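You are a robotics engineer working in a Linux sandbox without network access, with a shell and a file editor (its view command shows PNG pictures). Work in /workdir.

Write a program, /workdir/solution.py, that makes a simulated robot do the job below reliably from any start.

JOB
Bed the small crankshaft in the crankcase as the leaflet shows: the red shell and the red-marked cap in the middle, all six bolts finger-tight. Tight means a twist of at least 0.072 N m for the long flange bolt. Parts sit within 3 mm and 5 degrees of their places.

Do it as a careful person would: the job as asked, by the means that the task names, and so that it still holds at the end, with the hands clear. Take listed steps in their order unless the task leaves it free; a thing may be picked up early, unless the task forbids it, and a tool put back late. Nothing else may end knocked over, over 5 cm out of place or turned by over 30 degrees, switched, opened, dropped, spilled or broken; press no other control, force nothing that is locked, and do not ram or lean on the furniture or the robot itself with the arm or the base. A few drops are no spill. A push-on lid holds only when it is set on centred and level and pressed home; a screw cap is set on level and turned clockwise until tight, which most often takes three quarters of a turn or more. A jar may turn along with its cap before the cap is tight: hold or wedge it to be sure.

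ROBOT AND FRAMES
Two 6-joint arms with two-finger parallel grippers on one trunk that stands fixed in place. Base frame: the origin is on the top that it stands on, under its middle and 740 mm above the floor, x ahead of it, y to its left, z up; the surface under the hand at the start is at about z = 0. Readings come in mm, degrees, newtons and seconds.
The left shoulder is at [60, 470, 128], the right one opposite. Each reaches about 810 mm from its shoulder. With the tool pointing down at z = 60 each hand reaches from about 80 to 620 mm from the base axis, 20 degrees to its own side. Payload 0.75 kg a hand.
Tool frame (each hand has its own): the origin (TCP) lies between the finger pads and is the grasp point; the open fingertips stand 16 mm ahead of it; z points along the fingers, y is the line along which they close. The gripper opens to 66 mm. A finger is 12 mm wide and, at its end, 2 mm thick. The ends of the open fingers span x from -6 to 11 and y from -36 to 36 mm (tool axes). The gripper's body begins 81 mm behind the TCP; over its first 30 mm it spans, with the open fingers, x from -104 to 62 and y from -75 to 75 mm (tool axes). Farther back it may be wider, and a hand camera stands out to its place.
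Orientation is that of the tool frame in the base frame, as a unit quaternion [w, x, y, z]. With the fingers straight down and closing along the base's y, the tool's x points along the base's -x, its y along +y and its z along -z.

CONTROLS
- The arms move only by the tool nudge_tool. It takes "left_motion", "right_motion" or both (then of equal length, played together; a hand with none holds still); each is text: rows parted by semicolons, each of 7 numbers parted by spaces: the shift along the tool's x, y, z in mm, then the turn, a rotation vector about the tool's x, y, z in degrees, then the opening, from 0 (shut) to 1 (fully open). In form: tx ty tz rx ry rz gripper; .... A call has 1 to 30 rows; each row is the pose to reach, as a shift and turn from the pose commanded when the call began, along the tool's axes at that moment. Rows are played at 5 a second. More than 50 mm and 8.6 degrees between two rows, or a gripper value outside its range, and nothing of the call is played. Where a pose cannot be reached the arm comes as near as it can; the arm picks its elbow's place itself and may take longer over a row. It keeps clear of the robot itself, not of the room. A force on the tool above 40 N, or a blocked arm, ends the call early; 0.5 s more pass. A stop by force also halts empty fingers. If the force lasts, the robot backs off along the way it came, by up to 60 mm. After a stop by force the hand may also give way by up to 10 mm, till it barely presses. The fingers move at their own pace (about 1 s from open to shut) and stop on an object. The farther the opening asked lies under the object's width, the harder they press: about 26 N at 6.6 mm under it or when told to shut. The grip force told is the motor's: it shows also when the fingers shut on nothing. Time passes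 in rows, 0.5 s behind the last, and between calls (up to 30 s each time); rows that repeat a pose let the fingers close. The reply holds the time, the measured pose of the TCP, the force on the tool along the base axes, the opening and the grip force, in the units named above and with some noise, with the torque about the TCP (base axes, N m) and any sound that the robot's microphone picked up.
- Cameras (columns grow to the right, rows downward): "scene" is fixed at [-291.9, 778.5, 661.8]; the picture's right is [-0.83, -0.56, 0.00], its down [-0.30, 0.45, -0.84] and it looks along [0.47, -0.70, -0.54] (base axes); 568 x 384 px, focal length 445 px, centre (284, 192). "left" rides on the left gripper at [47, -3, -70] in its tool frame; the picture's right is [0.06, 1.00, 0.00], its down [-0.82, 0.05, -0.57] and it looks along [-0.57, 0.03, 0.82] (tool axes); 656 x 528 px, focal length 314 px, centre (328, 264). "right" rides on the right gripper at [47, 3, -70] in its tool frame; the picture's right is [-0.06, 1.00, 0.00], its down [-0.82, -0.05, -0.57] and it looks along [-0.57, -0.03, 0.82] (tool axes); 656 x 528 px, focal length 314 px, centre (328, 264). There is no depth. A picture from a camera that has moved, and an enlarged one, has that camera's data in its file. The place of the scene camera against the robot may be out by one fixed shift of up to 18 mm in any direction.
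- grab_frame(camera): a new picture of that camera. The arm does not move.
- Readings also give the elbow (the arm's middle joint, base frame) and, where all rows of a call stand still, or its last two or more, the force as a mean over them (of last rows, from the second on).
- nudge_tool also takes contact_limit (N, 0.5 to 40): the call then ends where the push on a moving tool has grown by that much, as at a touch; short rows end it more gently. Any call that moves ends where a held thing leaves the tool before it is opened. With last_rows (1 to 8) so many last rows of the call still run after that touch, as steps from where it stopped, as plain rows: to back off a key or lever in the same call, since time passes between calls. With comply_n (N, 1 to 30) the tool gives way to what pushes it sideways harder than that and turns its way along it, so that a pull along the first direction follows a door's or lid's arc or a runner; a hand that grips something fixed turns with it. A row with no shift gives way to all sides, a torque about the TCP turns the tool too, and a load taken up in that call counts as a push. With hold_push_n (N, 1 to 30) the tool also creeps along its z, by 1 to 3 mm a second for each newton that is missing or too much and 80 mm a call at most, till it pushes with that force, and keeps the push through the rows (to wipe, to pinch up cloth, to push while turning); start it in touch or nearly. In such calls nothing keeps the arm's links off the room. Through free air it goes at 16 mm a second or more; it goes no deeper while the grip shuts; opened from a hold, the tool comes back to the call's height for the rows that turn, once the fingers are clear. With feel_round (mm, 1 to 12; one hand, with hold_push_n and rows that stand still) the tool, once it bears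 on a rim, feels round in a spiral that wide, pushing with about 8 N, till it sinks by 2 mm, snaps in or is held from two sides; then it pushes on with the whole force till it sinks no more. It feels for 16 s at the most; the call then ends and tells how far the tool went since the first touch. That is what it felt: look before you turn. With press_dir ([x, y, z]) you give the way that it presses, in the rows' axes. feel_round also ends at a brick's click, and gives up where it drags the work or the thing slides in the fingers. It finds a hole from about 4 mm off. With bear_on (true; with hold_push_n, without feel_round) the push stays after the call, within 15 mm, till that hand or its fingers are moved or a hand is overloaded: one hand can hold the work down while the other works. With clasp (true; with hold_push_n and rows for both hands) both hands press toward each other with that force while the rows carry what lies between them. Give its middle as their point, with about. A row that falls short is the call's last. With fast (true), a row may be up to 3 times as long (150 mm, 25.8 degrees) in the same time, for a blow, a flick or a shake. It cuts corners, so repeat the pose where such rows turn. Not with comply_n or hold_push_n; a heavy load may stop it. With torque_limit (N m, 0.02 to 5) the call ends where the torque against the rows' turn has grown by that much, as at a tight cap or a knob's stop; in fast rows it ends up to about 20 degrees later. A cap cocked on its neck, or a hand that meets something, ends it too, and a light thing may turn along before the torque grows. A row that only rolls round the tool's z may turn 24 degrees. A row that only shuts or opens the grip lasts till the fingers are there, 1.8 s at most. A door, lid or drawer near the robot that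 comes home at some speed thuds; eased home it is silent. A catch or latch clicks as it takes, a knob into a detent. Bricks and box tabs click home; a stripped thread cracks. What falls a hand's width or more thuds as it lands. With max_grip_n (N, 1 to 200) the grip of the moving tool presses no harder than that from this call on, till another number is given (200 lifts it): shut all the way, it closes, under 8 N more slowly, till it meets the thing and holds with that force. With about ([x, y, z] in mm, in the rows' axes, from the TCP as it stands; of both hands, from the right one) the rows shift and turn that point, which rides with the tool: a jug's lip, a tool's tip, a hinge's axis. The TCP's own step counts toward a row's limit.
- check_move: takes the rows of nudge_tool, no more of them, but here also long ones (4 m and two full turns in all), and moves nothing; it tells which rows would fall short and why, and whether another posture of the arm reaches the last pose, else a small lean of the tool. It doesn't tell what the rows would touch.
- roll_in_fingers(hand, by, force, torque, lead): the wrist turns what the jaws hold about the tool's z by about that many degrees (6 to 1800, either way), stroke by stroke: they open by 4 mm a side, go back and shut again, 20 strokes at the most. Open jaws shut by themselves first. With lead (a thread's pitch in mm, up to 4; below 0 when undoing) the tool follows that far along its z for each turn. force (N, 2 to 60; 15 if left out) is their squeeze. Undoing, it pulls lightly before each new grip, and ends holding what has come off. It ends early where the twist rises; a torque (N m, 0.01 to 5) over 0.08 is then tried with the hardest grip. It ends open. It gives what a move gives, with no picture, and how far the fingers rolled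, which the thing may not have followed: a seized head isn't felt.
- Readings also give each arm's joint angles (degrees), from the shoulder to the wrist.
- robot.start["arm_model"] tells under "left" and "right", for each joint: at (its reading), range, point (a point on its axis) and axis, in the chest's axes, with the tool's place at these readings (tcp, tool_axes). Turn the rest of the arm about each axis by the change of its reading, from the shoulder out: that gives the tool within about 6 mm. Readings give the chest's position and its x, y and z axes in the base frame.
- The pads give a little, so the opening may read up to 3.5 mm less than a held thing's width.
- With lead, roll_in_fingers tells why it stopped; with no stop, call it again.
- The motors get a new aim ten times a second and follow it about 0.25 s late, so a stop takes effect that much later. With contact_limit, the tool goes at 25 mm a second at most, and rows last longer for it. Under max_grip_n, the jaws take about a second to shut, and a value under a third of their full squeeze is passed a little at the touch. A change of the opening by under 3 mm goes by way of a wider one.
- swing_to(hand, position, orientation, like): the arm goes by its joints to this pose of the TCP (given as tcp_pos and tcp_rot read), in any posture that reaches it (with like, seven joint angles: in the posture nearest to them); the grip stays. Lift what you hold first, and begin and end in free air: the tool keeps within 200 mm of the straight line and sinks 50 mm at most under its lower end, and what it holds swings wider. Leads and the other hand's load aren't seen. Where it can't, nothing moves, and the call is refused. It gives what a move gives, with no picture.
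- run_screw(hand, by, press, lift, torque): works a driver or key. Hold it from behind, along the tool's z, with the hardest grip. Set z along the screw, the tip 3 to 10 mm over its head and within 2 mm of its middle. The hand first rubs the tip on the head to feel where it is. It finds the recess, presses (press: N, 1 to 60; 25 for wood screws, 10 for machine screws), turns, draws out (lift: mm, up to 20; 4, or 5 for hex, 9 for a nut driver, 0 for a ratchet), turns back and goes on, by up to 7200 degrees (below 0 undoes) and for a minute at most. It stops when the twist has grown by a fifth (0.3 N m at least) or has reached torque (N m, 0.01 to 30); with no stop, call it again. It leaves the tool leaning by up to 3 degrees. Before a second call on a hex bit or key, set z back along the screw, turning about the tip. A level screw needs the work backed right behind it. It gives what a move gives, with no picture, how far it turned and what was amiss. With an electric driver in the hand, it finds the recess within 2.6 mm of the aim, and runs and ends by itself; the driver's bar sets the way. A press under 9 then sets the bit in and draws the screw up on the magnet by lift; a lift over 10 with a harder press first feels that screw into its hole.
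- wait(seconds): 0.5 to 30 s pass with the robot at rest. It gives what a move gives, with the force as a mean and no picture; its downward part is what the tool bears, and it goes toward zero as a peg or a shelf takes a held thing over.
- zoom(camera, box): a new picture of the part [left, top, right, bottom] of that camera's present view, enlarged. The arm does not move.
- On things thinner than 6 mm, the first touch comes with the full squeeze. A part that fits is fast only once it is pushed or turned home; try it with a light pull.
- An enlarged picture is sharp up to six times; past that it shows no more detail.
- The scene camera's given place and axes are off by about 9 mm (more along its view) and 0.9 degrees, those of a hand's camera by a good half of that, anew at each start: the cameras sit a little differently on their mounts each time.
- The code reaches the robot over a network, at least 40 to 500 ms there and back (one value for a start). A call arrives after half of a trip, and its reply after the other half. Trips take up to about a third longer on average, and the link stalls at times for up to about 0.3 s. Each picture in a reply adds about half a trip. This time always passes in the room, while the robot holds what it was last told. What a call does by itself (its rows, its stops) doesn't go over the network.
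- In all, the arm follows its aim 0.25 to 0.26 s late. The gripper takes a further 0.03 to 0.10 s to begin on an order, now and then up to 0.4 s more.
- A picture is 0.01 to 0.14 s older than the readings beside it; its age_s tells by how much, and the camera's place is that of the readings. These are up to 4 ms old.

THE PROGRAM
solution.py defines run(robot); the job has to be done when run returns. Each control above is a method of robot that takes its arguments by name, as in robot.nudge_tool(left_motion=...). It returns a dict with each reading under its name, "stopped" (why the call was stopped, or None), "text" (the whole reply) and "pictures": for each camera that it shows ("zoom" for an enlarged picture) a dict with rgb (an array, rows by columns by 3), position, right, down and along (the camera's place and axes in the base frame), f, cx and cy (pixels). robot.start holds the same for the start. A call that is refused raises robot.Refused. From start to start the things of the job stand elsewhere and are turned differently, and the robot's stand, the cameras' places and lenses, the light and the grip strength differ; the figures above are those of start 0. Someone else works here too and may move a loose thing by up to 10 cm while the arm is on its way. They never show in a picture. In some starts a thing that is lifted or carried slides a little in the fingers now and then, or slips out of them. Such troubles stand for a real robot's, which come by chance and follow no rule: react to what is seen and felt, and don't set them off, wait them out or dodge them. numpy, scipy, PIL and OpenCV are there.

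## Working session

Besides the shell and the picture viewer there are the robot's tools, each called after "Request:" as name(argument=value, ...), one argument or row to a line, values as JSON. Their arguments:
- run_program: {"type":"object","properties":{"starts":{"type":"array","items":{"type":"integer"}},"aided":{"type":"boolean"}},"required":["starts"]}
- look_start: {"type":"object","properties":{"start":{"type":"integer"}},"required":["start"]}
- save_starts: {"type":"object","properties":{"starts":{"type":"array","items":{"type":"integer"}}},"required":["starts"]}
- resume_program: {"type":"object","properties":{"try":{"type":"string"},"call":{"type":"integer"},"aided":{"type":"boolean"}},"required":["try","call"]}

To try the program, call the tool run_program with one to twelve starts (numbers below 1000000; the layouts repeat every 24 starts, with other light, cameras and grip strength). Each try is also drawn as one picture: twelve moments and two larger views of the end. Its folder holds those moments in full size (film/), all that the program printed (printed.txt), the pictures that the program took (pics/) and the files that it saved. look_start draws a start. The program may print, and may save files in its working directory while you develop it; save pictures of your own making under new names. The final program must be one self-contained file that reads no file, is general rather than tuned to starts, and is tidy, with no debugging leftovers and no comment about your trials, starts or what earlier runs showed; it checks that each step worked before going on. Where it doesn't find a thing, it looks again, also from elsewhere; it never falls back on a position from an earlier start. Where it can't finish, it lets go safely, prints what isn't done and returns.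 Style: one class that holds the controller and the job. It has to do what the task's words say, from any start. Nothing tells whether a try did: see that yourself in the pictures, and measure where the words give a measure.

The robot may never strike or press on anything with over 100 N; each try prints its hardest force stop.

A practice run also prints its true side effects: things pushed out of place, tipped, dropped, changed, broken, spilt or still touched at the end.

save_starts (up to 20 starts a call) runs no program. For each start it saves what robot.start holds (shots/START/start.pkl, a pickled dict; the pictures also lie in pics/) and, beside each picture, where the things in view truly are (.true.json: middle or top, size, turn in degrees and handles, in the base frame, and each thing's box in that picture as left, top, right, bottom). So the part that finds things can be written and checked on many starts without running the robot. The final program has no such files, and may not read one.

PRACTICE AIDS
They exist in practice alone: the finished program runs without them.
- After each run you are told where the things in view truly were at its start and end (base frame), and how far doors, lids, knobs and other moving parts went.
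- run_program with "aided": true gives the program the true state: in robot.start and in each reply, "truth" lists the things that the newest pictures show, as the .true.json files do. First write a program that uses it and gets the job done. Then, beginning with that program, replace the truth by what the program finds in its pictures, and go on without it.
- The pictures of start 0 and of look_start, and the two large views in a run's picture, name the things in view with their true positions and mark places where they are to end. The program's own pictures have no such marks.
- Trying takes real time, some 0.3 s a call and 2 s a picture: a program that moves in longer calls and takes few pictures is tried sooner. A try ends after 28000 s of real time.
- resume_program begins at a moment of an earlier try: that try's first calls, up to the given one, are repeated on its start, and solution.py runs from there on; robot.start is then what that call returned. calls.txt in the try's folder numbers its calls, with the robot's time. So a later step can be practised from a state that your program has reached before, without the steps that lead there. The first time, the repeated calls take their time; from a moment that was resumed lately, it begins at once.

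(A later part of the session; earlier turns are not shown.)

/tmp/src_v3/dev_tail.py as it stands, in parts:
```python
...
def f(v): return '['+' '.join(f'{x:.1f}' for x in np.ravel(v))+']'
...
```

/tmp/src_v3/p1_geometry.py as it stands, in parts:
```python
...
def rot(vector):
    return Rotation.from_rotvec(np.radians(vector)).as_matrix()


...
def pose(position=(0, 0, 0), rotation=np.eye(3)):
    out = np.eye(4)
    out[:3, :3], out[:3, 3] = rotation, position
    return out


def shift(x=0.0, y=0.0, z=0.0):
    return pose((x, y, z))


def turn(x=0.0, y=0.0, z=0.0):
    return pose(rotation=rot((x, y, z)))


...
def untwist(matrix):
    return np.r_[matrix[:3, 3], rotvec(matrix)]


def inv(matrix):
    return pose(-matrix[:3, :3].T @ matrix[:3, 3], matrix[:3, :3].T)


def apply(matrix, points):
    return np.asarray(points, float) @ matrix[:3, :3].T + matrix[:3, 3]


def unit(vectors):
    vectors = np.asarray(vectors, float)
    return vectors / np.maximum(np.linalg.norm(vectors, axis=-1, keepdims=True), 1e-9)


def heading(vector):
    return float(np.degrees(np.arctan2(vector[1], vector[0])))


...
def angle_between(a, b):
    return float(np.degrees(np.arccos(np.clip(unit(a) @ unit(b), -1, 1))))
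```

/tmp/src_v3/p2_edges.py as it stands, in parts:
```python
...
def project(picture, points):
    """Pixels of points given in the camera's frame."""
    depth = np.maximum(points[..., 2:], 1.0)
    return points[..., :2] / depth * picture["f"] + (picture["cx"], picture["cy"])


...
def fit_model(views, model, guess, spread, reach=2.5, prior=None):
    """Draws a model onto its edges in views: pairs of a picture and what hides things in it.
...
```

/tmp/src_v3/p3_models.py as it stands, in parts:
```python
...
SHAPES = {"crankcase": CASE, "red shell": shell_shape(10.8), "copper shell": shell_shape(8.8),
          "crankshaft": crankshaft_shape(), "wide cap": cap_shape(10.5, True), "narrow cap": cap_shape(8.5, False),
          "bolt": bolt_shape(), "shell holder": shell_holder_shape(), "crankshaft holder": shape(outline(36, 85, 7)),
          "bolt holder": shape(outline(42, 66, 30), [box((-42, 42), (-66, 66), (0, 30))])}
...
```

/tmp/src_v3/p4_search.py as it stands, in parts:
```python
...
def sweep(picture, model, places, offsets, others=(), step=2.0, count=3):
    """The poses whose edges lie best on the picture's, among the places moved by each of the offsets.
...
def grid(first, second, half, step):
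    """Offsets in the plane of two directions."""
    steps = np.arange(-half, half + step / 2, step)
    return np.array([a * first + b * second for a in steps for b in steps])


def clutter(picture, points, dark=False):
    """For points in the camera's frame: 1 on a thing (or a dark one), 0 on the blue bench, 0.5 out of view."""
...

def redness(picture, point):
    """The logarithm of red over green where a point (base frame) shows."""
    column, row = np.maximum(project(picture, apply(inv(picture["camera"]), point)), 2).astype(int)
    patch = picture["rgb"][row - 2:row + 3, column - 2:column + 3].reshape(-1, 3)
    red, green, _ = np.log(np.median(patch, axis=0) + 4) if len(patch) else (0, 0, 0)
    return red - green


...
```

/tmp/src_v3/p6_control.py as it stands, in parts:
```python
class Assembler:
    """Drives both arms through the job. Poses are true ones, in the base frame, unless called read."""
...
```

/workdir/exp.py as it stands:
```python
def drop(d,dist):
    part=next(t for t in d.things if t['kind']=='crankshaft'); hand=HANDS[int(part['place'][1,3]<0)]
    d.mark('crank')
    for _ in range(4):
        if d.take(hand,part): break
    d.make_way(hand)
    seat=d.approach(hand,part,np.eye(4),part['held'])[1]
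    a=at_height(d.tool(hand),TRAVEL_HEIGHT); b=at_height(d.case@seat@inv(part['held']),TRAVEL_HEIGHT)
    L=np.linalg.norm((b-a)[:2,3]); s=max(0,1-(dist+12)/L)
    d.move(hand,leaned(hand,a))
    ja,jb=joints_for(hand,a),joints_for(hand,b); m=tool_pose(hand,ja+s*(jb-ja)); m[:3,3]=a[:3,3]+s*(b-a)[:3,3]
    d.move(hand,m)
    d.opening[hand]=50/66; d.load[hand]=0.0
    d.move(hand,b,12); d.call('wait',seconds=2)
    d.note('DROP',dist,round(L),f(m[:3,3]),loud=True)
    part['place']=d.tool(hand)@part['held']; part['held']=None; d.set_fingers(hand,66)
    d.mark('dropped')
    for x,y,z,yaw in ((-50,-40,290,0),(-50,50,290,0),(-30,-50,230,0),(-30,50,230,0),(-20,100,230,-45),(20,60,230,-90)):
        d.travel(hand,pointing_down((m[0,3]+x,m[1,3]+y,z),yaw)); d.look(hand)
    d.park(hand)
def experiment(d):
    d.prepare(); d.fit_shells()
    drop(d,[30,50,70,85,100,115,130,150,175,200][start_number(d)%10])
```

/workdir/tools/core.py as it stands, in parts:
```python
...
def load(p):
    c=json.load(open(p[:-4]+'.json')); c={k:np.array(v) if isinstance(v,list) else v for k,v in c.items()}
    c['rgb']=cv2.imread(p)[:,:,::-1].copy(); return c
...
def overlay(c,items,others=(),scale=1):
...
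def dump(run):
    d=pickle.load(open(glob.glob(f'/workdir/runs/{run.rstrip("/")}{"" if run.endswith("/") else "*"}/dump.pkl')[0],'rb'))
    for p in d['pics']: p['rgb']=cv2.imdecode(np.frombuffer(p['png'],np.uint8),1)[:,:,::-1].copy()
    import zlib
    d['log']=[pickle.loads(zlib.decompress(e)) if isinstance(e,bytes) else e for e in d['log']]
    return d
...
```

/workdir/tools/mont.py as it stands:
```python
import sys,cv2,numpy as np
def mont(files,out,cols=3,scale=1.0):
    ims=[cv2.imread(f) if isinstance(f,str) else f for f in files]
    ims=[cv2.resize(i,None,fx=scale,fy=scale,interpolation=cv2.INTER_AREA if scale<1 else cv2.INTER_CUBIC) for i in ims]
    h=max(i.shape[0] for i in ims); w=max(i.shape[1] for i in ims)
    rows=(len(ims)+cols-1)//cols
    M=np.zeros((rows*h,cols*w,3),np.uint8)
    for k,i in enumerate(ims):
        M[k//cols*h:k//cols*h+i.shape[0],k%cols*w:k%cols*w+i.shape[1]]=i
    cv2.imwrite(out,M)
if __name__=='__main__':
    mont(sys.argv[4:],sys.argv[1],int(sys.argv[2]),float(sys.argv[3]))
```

```bash
cd /workdir && cat tools/core.py | head -40; python3 - <<'E'
import sys,cv2,glob,os; sys.path.insert(0,'tools')
from mont import mont
ims=[]
for s in (0,1,2,3,4,5,6,7,9):
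    ps=sorted(glob.glob(f'runs/048_start{s}/pics/*.png'),key=lambda p:int(os.path.basename(p).split('_')[0]))
    for p in (ps[-5],ps[-2]):
        im=cv2.imread(p)[:330,110:560]; im=cv2.resize(im,(300,220),interpolation=cv2.INTER_AREA); cv2.putText(im,str(s),(5,20),0,.7,(0,255,255),2); ims.append(im)
mont(ims,'view/b.png',6)
E
```

```text
import glob,json
exec(compile(''.join(open(_f).read() for _f in sorted(glob.glob('/workdir/src/p[1-9]_*.py'))),'src','exec'))
def load(p):
    c=json.load(open(p[:-4]+'.json')); c={k:np.array(v) if isinstance(v,list) else v for k,v in c.items()}
    c['rgb']=cv2.imread(p)[:,:,::-1].copy(); return c
def camT(c):
    u,_,v=np.linalg.svd(np.stack([c['right'],c['down'],c['along']],1)); return pose(c['position'],u@v)
def overlay(c,items,others=(),scale=1):
    im=cv2.resize(c['rgb'][:,:,::-1],None,fx=scale,fy=scale,interpolation=cv2.INTER_CUBIC).copy()
    for m,M in items:
        e=visible_edges(c,m,M,others)
        if not len(e): continue
        sc=c['f']/np.median(apply(M,e[:,:3])[:,2])
        off,w,n,s=match_edges(c,e,M,max(2,.5*sc))
        for p,o,ww in zip(project(c,s),off,w):
            cv2.circle(im,tuple((((p+.5)*scale-.5)*16).astype(int)),int(16*1.1),(0,255,0) if ww>0 and abs(o)<.3*sc+.4 else (255,0,255),-1,cv2.LINE_AA,4)
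    return im
from mont import mont
def dims(builder,par,free,views,reach=(1.5,1,.7,.5,.4),others=None,spread=[20]*6):
    """fit dimensions: views = [(pic,place)]; builder(**par) must keep the number of samples (uses nearest-sample mapping otherwise)"""
    par=dict(par); Ms=[v[1] for v in views]
    for r in reach:
      for it in range(2):
        m=builder(**par); Js=[];os_=[];ws=[]
        for k,(c,_) in enumerate(views):
            M=Ms[k]; e=visible_edges(c,m,M,others[k] if others else ()); sc=c['f']/np.median(apply(M,e[:,:3])[:,2])
            off,w,n,s=match_edges(c,e,M,max(2,r*sc)); J=np.zeros((len(e),len(free)+6*len(views)))
            J[:,len(free)+6*k:][:,:6]=edge_jacobian(c,e,M,n,s)
            for i,f in enumerate(free):
                e2=visible_edges(c,builder(**{**par,f:par[f]+.002}),M)
                from scipy.spatial import cKDTree
                d,j=cKDTree(e2[:,:3]).query(e[:,:3])
                J[:,i]=np.where(d<.02,((project(c,apply(M,e2[j,:3]))-project(c,s))*n).sum(1)/.002,0)
            Js.append(J/sc);os_.append(off/sc);ws.append(w)
        J=np.vstack(Js);o=np.concatenate(os_);w=np.concatenate(ws);x=np.zeros(J.shape[1])
        for _ in range(5):
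            W=w/(1+((o-J@x)/(.4*r))**2)**2
            x=np.linalg.solve(J.T@(J*W[:,None])+np.eye(len(x))*1e-3+np.diag([.05]*len(free)+[0]*6*len(views)),J.T@(W*o))
        for i,f in enumerate(free): par[f]+=x[i]
        Ms=[M@twist(x[len(free)+6*k:][:6]) for k,M in enumerate(Ms)]
```

View /workdir/view/b.png

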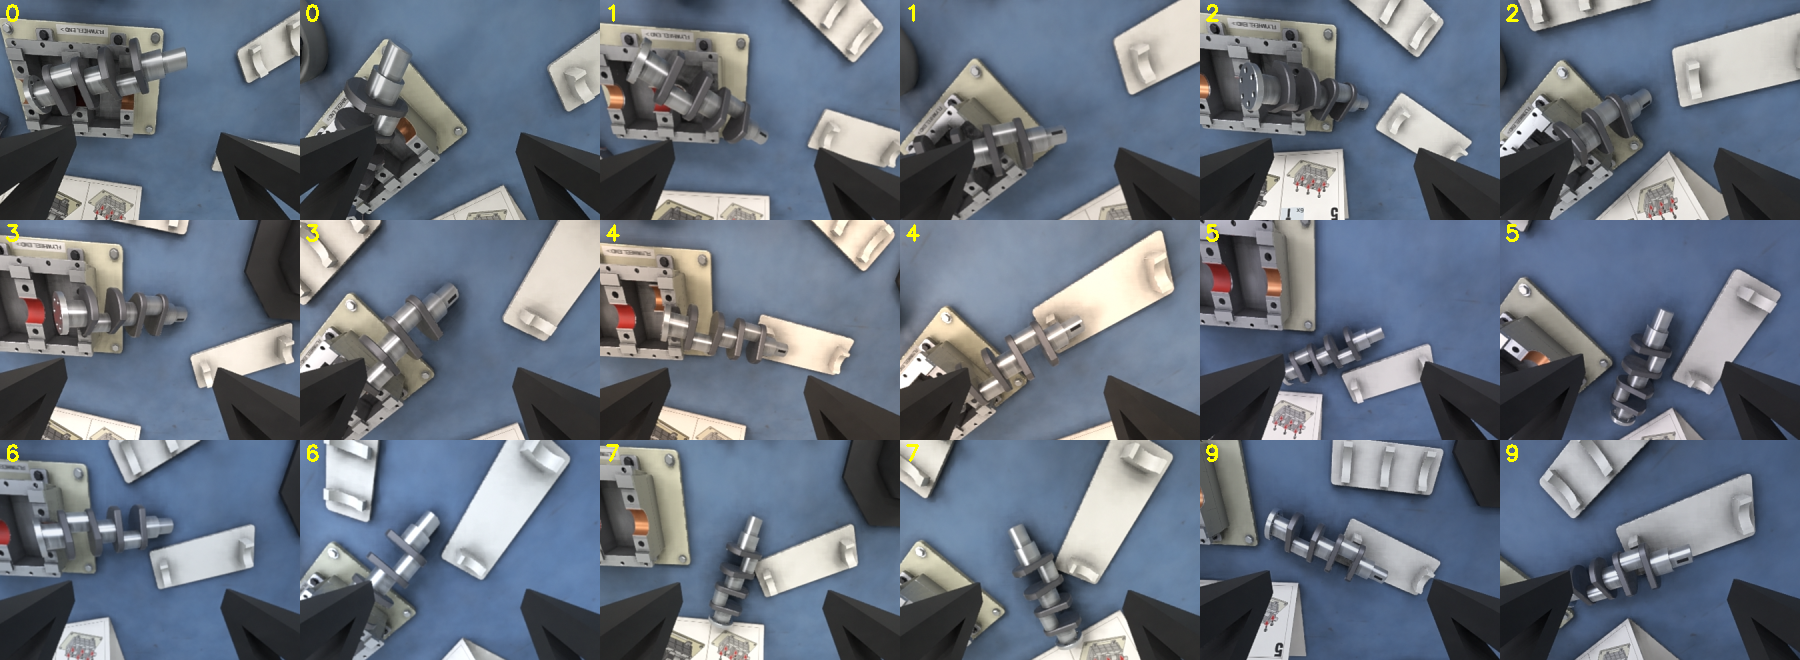

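```bash
cd /workdir && sed -n '41,200p' tools/core.py | cut -c1-220 | head -40; sed -n '/^def visible_edges/,/^def edge_geometry/p;/^def fit_model/,$p' src/p2_edges.py; sed -n '42,92p' src/p5_arm.py; nproc
```

```text
    print({k:round(float(par[k]),2) for k in free},'inl',np.mean((abs(o-J@x)<.2)&(w>0)).round(2))
    return par,Ms
import pickle
np.set_printoptions(suppress=True,linewidth=200,precision=2)
def dump(run):
    d=pickle.load(open(glob.glob(f'/workdir/runs/{run.rstrip("/")}{"" if run.endswith("/") else "*"}/dump.pkl')[0],'rb'))
    for p in d['pics']: p['rgb']=cv2.imdecode(np.frombuffer(p['png'],np.uint8),1)[:,:,::-1].copy()
    import zlib
    d['log']=[pickle.loads(zlib.decompress(e)) if isinstance(e,bytes) else e for e in d['log']]
    return d
def track(d,name,lo=0,hi=1e9):
    last={}
    for n,c,a,r in d['log']:
        if lo<=n<=hi:
            cur=sorted((tuple(int(v) for v in t['centre']),int(t['yaw']),int(t['tilt'])) for t in r.get('truth') or [] if name in t['name'])
            for e in cur:
                if e not in last: print(n,name,*e); last[e]=1
def show(d,ns,cols=3,w=460,out='/workdir/view/a.png',items=None):
    import os
    ims=[]
    for n in ns:
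        p=min(d['pics'],key=lambda p:abs(p['n']-n)); im=overlay(p,[(m,inv(p['camera'])@P) for m,P in items[n]]) if items and n in items else p['rgb'][:,:,::-1].copy()
        im=cv2.resize(im,(w,int(w*im.shape[0]/im.shape[1])),interpolation=cv2.INTER_AREA); cv2.putText(im,str(p['n']),(5,20),0,.7,(0,255,255),2); ims.append(im)
    if os.path.exists(out): os.remove(out)
    mont(ims,out,cols)
def visible_edges(picture, model, place, others=(), most=10000):
    """The model's samples that show when it lies at place (camera frame) among the others."""
    eye = inv(place)[:3, 3]
    edges = [model["edges"]]
    for start, end, radius, cue in model["rounds"]:
        start, end = np.array(start, float), np.array(end, float)
        axis = unit(end - start)
        sight = eye - start - axis * ((eye - start) @ axis)
        near = radius / max(np.linalg.norm(sight), 1e-6)
        if near < 0.9:
            for side in (-1, 1):
                out = near * unit(sight) + side * np.sqrt(1 - near ** 2) * np.cross(axis, unit(sight))
                edges.append(line(start + radius * out, end + radius * out, out, cue=cue, step=1.0))
    edges = np.vstack(edges)
    edges = edges[::len(edges) // most + 1]
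    seen = apply(place, edges[:, :3])
    keep = (seen[:, 2] > 20) & in_frame(picture, project(picture, seen))
    sight = unit(eye - edges[:, :3])
    keep &= (np.abs(edges[:, 9:12]).sum(1) == 0) | ((edges[:, 9:12] * sight).sum(1) > 0.1)
    keep &= np.abs((edges[:, 3:6] * sight).sum(1)) < 0.97
    edges = edges[keep]
    edges = edges[~hidden(edges[:, :3], eye, model["solids"])]
    for other, where in others:
        edges = edges[~hidden(apply(inv(where) @ place, edges[:, :3]), inv(where)[:3, 3],
                              other["solids"], margin=other.get("margin", 0.35))]
    return edges


def edge_geometry(picture, edges, place):
def fit_model(views, model, guess, spread, reach=2.5, prior=None):
    """Draws a model onto its edges in views: pairs of a picture and what hides things in it.

    Poses are in the first camera's frame. spread is how far (mm, degrees, in the model's frame) the
    pose may lie from the prior, reach how far (mm) edges are looked for at first. Gives the pose, the
    share of the samples that found their edge and their number."""
    place = guess.copy()
    prior = guess if prior is None else prior
    stiff = np.diag(1 / np.array(spread, float) ** 2)
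    frames = [inv(picture["camera"]) @ views[0][0]["camera"] for picture, _ in views]
    for stage in np.geomspace(reach, min(reach, 0.5), 4):
        shown = [visible_edges(picture, model, frame @ place, others)
                 for (picture, others), frame in zip(views, frames)]
        count = sum(len(edges) for edges in shown)
        if min(len(edges) for edges in shown) < 12:
            return place, 0.0, count
        for _ in range(3):
            rows = []
            for (picture, _), frame, edges in zip(views, frames, shown):
                scale = picture["f"] / np.median(apply(frame @ place, edges[:, :3])[:, 2])
                pixels = max(stage * scale, 2.0)
                offset, worth, normals, seen = match_edges(picture, edges, frame @ place, pixels)
                rows.append(np.c_[edge_jacobian(picture, edges, frame @ place, normals, seen), offset, worth,
                                  np.full((len(edges), 3), (pixels, np.hypot(0.25 * scale, 0.7), 0.3 * scale + 0.4))])
            rows = np.vstack(rows)
            jacobian, (offset, worth, pixels, noise, tolerance) = rows[:, :6], rows[:, 6:].T
            step = np.zeros(6)
            for _ in range(4):
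                miss = offset - jacobian @ step
                weight = worth / (1 + (miss / (0.4 * pixels)) ** 2) ** 2 / noise ** 2
                step = np.linalg.solve(jacobian.T @ (jacobian * weight[:, None]) + stiff,
                                       jacobian.T @ (weight * offset) - stiff @ untwist(inv(prior) @ place))
            place = place @ twist(step)
            share = float(np.mean((worth > 0) & (np.abs(offset - jacobian @ step) < tolerance)))
    return place, share, count
def joints_for(hand, tool):
    wrist = to_wrist(hand, tool)
    bend = np.arccos(np.clip((wrist @ wrist - UPPER_ARM ** 2 - FOREARM ** 2) / (2 * UPPER_ARM * FOREARM), -1, 1))
    crook = np.arccos(300 / UPPER_ARM)
    shoulder = (np.arctan2(np.hypot(*wrist[:2]), wrist[2]) - crook
                - np.arctan2(FOREARM * np.sin(bend), UPPER_ARM + FOREARM * np.cos(bend)))
    arm = np.r_[heading(wrist), np.degrees((shoulder, bend + crook))]
    rest = (rot(Z * arm[0]) @ rot(Y * (arm[1] + arm[2]))).T @ tool[:3, :3]
    return np.r_[arm, Rotation.from_matrix(rest).as_euler("ZYZ", degrees=True)]


def within_reach(hand, tool):
    joints = joints_for(hand, tool)
    return (np.linalg.norm(to_wrist(hand, tool)) < LONGEST_REACH and joints[2] < 174
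            and abs(joints[3]) < 100 and 15 < joints[4] < 120 and abs(joints[5]) < 166)


def sag_and_friction(hand, joints, load=0.0):
    """How far gravity pulls each joint past its aim, and how far friction lets it trail; load in N."""
    out = np.hypot(*(joint_frames(hand, joints)[-1][:2, 3] - SHOULDER[hand][:2]))
    loaded = -0.0146 * load * tool_jacobian(hand, joints)[2] * (0, 1, 1, 0, 0, 0)
    return (np.array((0, 0.0032 * out - 0.42, 0.5, 0, 0, 0)) + loaded,
            np.array((0.28, 0.22 + 0.0007 * out, 0.38, 0.14, 0.1, 0.21)) + np.abs(loaded) * (0, 0.37, 0.09, 0, 0, 0))


def pointing_down(position, yaw=0.0, pitch=0.0):
    """At yaw 0 the camera is on the robot's side of the fingers; a pitch turns it further down."""
    return pose(position, rot(Z * yaw) @ rot(Y * (180 + pitch)))


def gripping(tips, yaw=0.0):
    """The tool's pose, pointing down, with its fingertips at this point."""
    return pointing_down(tips, yaw) @ pose(-FINGERTIP)


def upright(place):
    return pose(place[:3, 3], rot(Z * heading(place[:3, 0])))


def at_height(place, height):
    return shift(z=height - place[2, 3]) @ place


def leaned(hand, tool):
    """The pose, leant about the fingertips just enough for the arm to reach it."""
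    tips = apply(tool, FINGERTIP)
    axis = unit(np.cross(Z, SHOULDER[hand] - tips))
    options = (pose(tips, rot(axis * angle)) @ pose(-tips) @ tool for angle in np.arange(0, 40, 0.25))
    return next((option for option in options if np.linalg.norm(to_wrist(hand, option)) < LONGEST_REACH), tool)


2
```

```bash
cd /workdir && cat > tools/drops.py <<'E'
import sys; sys.path.insert(0,'/workdir/tools')
from core import *
import time
class R: pass
def sample(s,run='048'):
    d=dump(f'{run}_start{s}/'); n=max(d['marks']); A=Assembler.__new__(Assembler); A.__dict__.update(d['marks'][n])
    part=next(t for t in A.things if t['kind']=='crankshaft')
    pics=[p for p in d['pics'] if p['n']>n]
    tr=[t for _,c,a,r in d['log'] for t in r.get('truth') or [] if t['name']=='small crankshaft'][-1]
    return A,part,pics,tr
if __name__=='__main__':
    G={}; ims=[]; m=SHAPES['crankshaft']
    for s in (0,1,2,3,4,5,6,7,9):
        A,part,pics,tr=sample(s); t=time.time()
        if s==0: print(tr)
        best=[]; p=pics[3]; seen=inv(p['camera'])
        for tilt in np.arange(-50,51,6):
            places=[seen@pose(tr['centre'],rot(Z*(tr['yaw']+90+dy))@rot(X*tilt))@shift(y=-9.5)@turn(y=r) for r in range(0,360,20) for dy in (0,)]
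            best+=sweep(p,m,places,np.array([seen[:3,:3]@o for o in itertools.product((-6,-3,0,3,6),repeat=3)]),[p['fingers']],2.5,2)
        views=[(q,[q['fingers']]) for q in (p,pics[2],pics[4])]
        fits=[fit_model(views,m,pl,(4,4,4,6,15,6),3.0) for _,pl in sorted(best,key=lambda e:-e[0])[:6]]
        fits.sort(key=lambda f:-f[1]); P=p['camera']@fits[0][0]; G[s]=P
        print(s,[round(f[1],2) for f in fits],P[:3,3],'yaw',round(heading(P[:3,1])-90),'tilt',round(np.degrees(np.arcsin(P[2,1]))),'roll',round(np.degrees(np.arctan2(-P[2,0],P[2,2]))),'true',tr['centre'],tr['yaw'],tr['tilt'],round(time.time()-t))
        ims.append(overlay(p,[(m,seen@P)])[:400,100:560])
    pickle.dump(G,open('/tmp/drops.pkl','wb')); mont(ims,'/workdir/view/b.png',3)
E
python3 tools/drops.py
```

```text
{'name': 'small crankshaft', 'centre': [134.0, 23.0, 90.0], 'size': [189.0, 62.0, 53.0], 'yaw': -74.0, 'tilt': 155, 'foot_top_z': [48.0, 131.0]}
0 [0.68, 0.68, 0.68, 0.46, 0.32, 0.31] [141.65  14.74  88.83] yaw 16 tilt 3 roll -155 true [134.0, 23.0, 90.0] -74.0 155 3
1 [0.62, 0.62, 0.62, 0.62, 0.61, 0.61] [154.4   42.09  91.27] yaw -36 tilt -18 roll -41 true [159.0, 50.0, 88.0] -126.0 43 3
2 [0.71, 0.71, 0.71, 0.71, 0.41, 0.33] [163.5   71.51  76.35] yaw -18 tilt -42 roll 31 true [162.0, 75.0, 70.0] -108.0 50 3
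3 [0.68, 0.68, 0.68, 0.68, 0.6, 0.47] [153.03 199.73  63.68] yaw -5 tilt -32 roll 29 true [159.0, 208.0, 58.0] -95.0 41 3
4 [0.67, 0.67, 0.67, 0.67, 0.67, 0.54] [187.42 119.04  63.11] yaw -16 tilt -17 roll -9 true [185.0, 126.0, 61.0] -106.0 19 3
5 [0.61, 0.6, 0.6, 0.33, 0.29, 0.28] [274.38 108.72  26.03] yaw 28 tilt 0 roll -180 true [269.0, 120.0, 26.0] -61.0 180 3
6 [0.64, 0.64, 0.64, 0.64, 0.32, 0.22] [153.33 119.28  53.04] yaw 3 tilt -25 roll 149 true [156.0, 127.0, 49.0] -88.0 141 3
7 [0.66, 0.66, 0.37, 0.35, 0.31, 0.25] [248.74 224.38  27.72] yaw 73 tilt -8 roll -161 true [246.0, 222.0, 26.0] -17.0 160 3
9 [0.57, 0.57, 0.57, 0.57, 0.33, 0.32] [223.01 205.12  31.91] yaw -21 tilt 7 roll 8 true [232.0, 211.0, 34.0] -111.0 10 2
```

```bash
cd /workdir && cat > /tmp/t1.py <<'E'
import sys; sys.path.insert(0,'/workdir/tools')
from drops import *
G=pickle.load(open('/tmp/drops.pkl','rb')); m=SHAPES['crankshaft']
def coarse(picture,model,point,half=72,step=4.5):
    seen=inv(picture['camera']); found=[]
    for height,most in ((35,15),(60,30),(85,45)):
        middle=pose((*point[:2],height))
        offsets=grid(seen[:3,0],seen[:3,1],half,step)
        for yaw in range(0,180,9):
            axis=apply(seen@middle@turn(z=yaw),np.arange(-60,61,20)[:,None]*Y)
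            near=offsets[clutter(picture,axis+offsets[:,None]).mean(1)>0.7]
            if len(near):
                found+=sweep(picture,model,[seen@middle@turn(z=yaw)@turn(x=t)@turn(y=r) for t in range(-most,most+1,15) for r in range(0,360,45)],near,step=step,count=2)
    return sorted(found,key=lambda e:-e[0])
for s in eval(sys.argv[1]):
    A,part,pics,tr=sample(s); last=[l for l in open(f'/workdir/runs/048_start{s}/notes.txt') if 'DROP' in l][0].split('[')[1].split(']')[0].split(); last=np.array(last,float)
    for k in (0,1):
        t=time.time(); p=pics[k]; F=coarse(p,m,last); out=[]
        for i,(sc,pl) in enumerate(F):
            P=p['camera']@pl; dpx=np.linalg.norm(project(p,pl[:3,3])-project(p,apply(inv(p['camera']),G[s][:3,3]))); a=angle_between(P[:3,1],G[s][:3,1]); a=min(a,180-a)
            if dpx<8 and a<18: out.append((i,round(float(sc),3),round(a),round(angle_between(P[:3,2],G[s][:3,2]))))
        print(s,k,round(time.time()-t),'top',round(float(F[0][0]),3),out[:4],flush=True)
E
(OMP_NUM_THREADS=1 python3 /tmp/t1.py "(0,1,2,3,4)" > /tmp/o1 & OMP_NUM_THREADS=1 python3 /tmp/t1.py "(5,6,7,9)" > /tmp/o2; wait); cat /tmp/o1 /tmp/o2
```

```text
0 0 26 top 0.219 [(1, 0.216, 3, 160), (2, 0.212, 8, 115), (15, 0.181, 11, 66), (20, 0.179, 11, 66)]
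0 1 25 top 0.225 [(0, 0.225, 18, 115)]
1 0 22 top 0.243 [(0, 0.243, 3, 5), (1, 0.238, 3, 5), (31, 0.186, 9, 11)]
1 1 23 top 0.214 [(0, 0.214, 3, 5), (14, 0.18, 9, 11), (73, 0.145, 9, 47)]
2 0 19 top 0.252 [(0, 0.252, 3, 14), (3, 0.222, 7, 10), (24, 0.19, 12, 17)]
2 1 26 top 0.254 [(0, 0.254, 3, 14), (7, 0.201, 12, 17), (13, 0.199, 14, 10), (20, 0.192, 12, 17)]
3 0 16 top 0.263 [(0, 0.263, 4, 14), (2, 0.208, 4, 14), (7, 0.196, 12, 11), (11, 0.186, 17, 18)]
3 1 19 top 0.219 [(0, 0.219, 4, 14), (3, 0.195, 17, 18), (4, 0.191, 4, 31)]
4 0 16 top 0.223 [(0, 0.223, 2, 9), (1, 0.218, 2, 9), (2, 0.213, 7, 7), (12, 0.193, 14, 17)]
4 1 16 top 0.21 [(13, 0.177, 15, 49)]
5 0 13 top 0.259 [(0, 0.259, 1, 0), (1, 0.252, 1, 90), (3, 0.216, 10, 90), (5, 0.212, 8, 90)]
5 1 17 top 0.241 [(1, 0.239, 18, 90), (2, 0.229, 18, 47), (9, 0.2, 18, 90), (26, 0.178, 17, 133)]
6 0 14 top 0.224 [(0, 0.224, 6, 14), (6, 0.188, 10, 58), (10, 0.182, 6, 14)]
6 1 14 top 0.223 [(1, 0.219, 10, 78), (2, 0.217, 6, 14), (3, 0.211, 10, 78), (4, 0.209, 11, 62)]
7 0 12 top 0.221 [(0, 0.221, 7, 27), (1, 0.219, 7, 64), (4, 0.192, 12, 107), (5, 0.191, 12, 62)]
7 1 12 top 0.251 [(0, 0.251, 7, 153), (1, 0.244, 7, 64), (6, 0.196, 12, 152), (10, 0.194, 12, 107)]
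9 0 11 top 0.197 [(1, 0.197, 8, 142), (2, 0.186, 14, 96), (12, 0.161, 9, 143), (16, 0.158, 14, 96)]
9 1 10 top 0.221 [(1, 0.22, 7, 97), (2, 0.199, 9, 82), (3, 0.196, 9, 10), (4, 0.192, 14, 96)]
```

```bash
cd /workdir && python3 - <<'E'
p='src/p4_search.py'; s=open(p).read()
new='''def scan_tumbled(picture, model, point):
    """First poses (base frame) of a shaft that lies near a point, however tilted and rolled, the best first."""
    seen, rough, found = inv(picture["camera"]), [], []
    offsets, axis = grid(seen[:3, 0], seen[:3, 1], 72, 4.5), np.arange(-60, 61, 20)[:, None] * Y
    for (height, steepest), yaw in itertools.product(((35, 15), (60, 30), (85, 45)), range(0, 180, 9)):
        level = seen @ pose((*point[:2], height), rot(Z * yaw))
        near = offsets[clutter(picture, apply(level, axis) + offsets[:, None]).mean(1) > 0.7]
        places = [level @ turn(x=tilt) @ turn(y=roll) for tilt in range(-steepest, steepest + 1, 15)
                  for roll in range(0, 360, 45)]
        rough += sweep(picture, model, places, near, step=4.5, count=1) if len(near) else []
    for _, place in sorted(rough, key=lambda entry: -entry[0])[:5]:
        places = [place @ turn(x=tilt, z=yaw) @ turn(z=end) @ turn(y=roll) for tilt in (-6, 0, 6) for yaw in (-6, 0, 6)
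                  for end in (0, 180) for roll in range(0, 360, 20)]
        near = np.vstack([grid(X, Y, 6, 2) + depth * unit(place[:3, 3]) for depth in (-12, 0, 12)])
        found += sweep(picture, model, places, near, [picture["fingers"]], 2.5)
    return [picture["camera"] @ place for _, place in sorted(found, key=lambda entry: -entry[0])[:8]]


def redness('''
s=s.replace('def redness(',new,1); open(p,'w').write(s)
E
sed -n '/^def turn/,/^def /p;/^def same_place/,/^$/p' src/p1_geometry.py
cat > /tmp/t2.py <<'E'
import sys; sys.path.insert(0,'/workdir/tools')
from drops import *
G=pickle.load(open('/tmp/drops.pkl','rb')); m=SHAPES['crankshaft']
for s in eval(sys.argv[1]):
    A,part,pics,tr=sample(s); last=[l for l in open(f'/workdir/runs/048_start{s}/notes.txt') if 'DROP' in l][0].split('[')[1].split(']')[0].split(); last=np.array(last,float)
    views=[(q,[q['fingers']]) for q in pics[:2]]; cam=pics[0]['camera']
    for k in (0,1):
        t=time.time(); F=scan_tumbled(pics[k],m,last); t1=time.time()-t; out=[]
        for P in F:
            pl,sh,n=fit_model(views,m,inv(cam)@P,(6,6,6,6,15,6),3.5); pl,sh,n=fit_model(views,m,pl,(6,6,6,6,15,6),2.); e=untwist(inv(G[s])@cam@pl)
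            out.append(f"{sh:.2f}{'*' if np.linalg.norm(e[:3])<3 and np.linalg.norm(e[3:])<5 else ''}")
        print(s,k,round(t1),round(time.time()-t),*out,flush=True)
E
(OMP_NUM_THREADS=1 python3 /tmp/t2.py "(0,1,2,3,4)" > /tmp/o1 & OMP_NUM_THREADS=1 python3 /tmp/t2.py "(5,6,7,9)" > /tmp/o2; wait); cat /tmp/o1 /tmp/o2
```

```text
def turn(x=0.0, y=0.0, z=0.0):
    return pose(rotation=rot((x, y, z)))


def twist(six):
def same_place(first, second):
    return np.linalg.norm((first - second)[:3, 3]) < 7.5

0 0 36 38 0.70* 0.47 0.56 0.32 0.36 0.31 0.32 0.24
0 1 31 33 0.25 0.28 0.26 0.28 0.27 0.26 0.26 0.24
1 0 30 32 0.60* 0.60* 0.52 0.28 0.60* 0.23 0.24 0.24
1 1 32 35 0.60* 0.52 0.60* 0.24 0.26 0.24 0.27 0.24
2 0 27 29 0.44 0.65* 0.32 0.28 0.32 0.29 0.38 0.31
2 1 37 40 0.65* 0.65* 0.57 0.30 0.27 0.27 0.29 0.25
3 0 26 28 0.66* 0.66* 0.66* 0.66* 0.66* 0.56 0.42 0.38
3 1 28 30 0.66* 0.38 0.66* 0.26 0.25 0.34 0.24 0.28
4 0 25 28 0.64* 0.64* 0.57 0.64* 0.64* 0.57 0.64* 0.28
4 1 29 31 0.26 0.26 0.25 0.23 0.26 0.28 0.26 0.25
5 0 22 24 0.44 0.52 0.46 0.39 0.45 0.39 0.39 0.39
5 1 24 27 0.42 0.27 0.32 0.31 0.42 0.29 0.21 0.20
6 0 23 26 0.68* 0.68* 0.68* 0.27 0.22 0.30 0.27 0.24
6 1 25 28 0.37 0.68* 0.39 0.68* 0.34 0.40 0.30 0.27
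7 0 20 23 0.41 0.45 0.41 0.38 0.53 0.27 0.33 0.28
7 1 20 23 0.33 0.25 0.36 0.28 0.31 0.34 0.39 0.65*
9 0 19 22 0.30 0.34 0.33 0.32 0.33 0.63* 0.29 0.29
9 1 18 21 0.63* 0.49 0.63* 0.29 0.42 0.31 0.52 0.47
```

```bash
cd /workdir
diff -rq src /tmp/src_v3; cat build.sh
```

```text
Files src/p4_search.py and /tmp/src_v3/p4_search.py differ
#!/bin/bash
cd /workdir
if [ "$1" = final ]; then cat src/p[0-9]_*.py > solution.py; else cat src/p[0-9]_*.py src/dev_tail.py exp.py > solution.py; fi
python3 -c "compile(open('solution.py').read(),'s','exec')"
```

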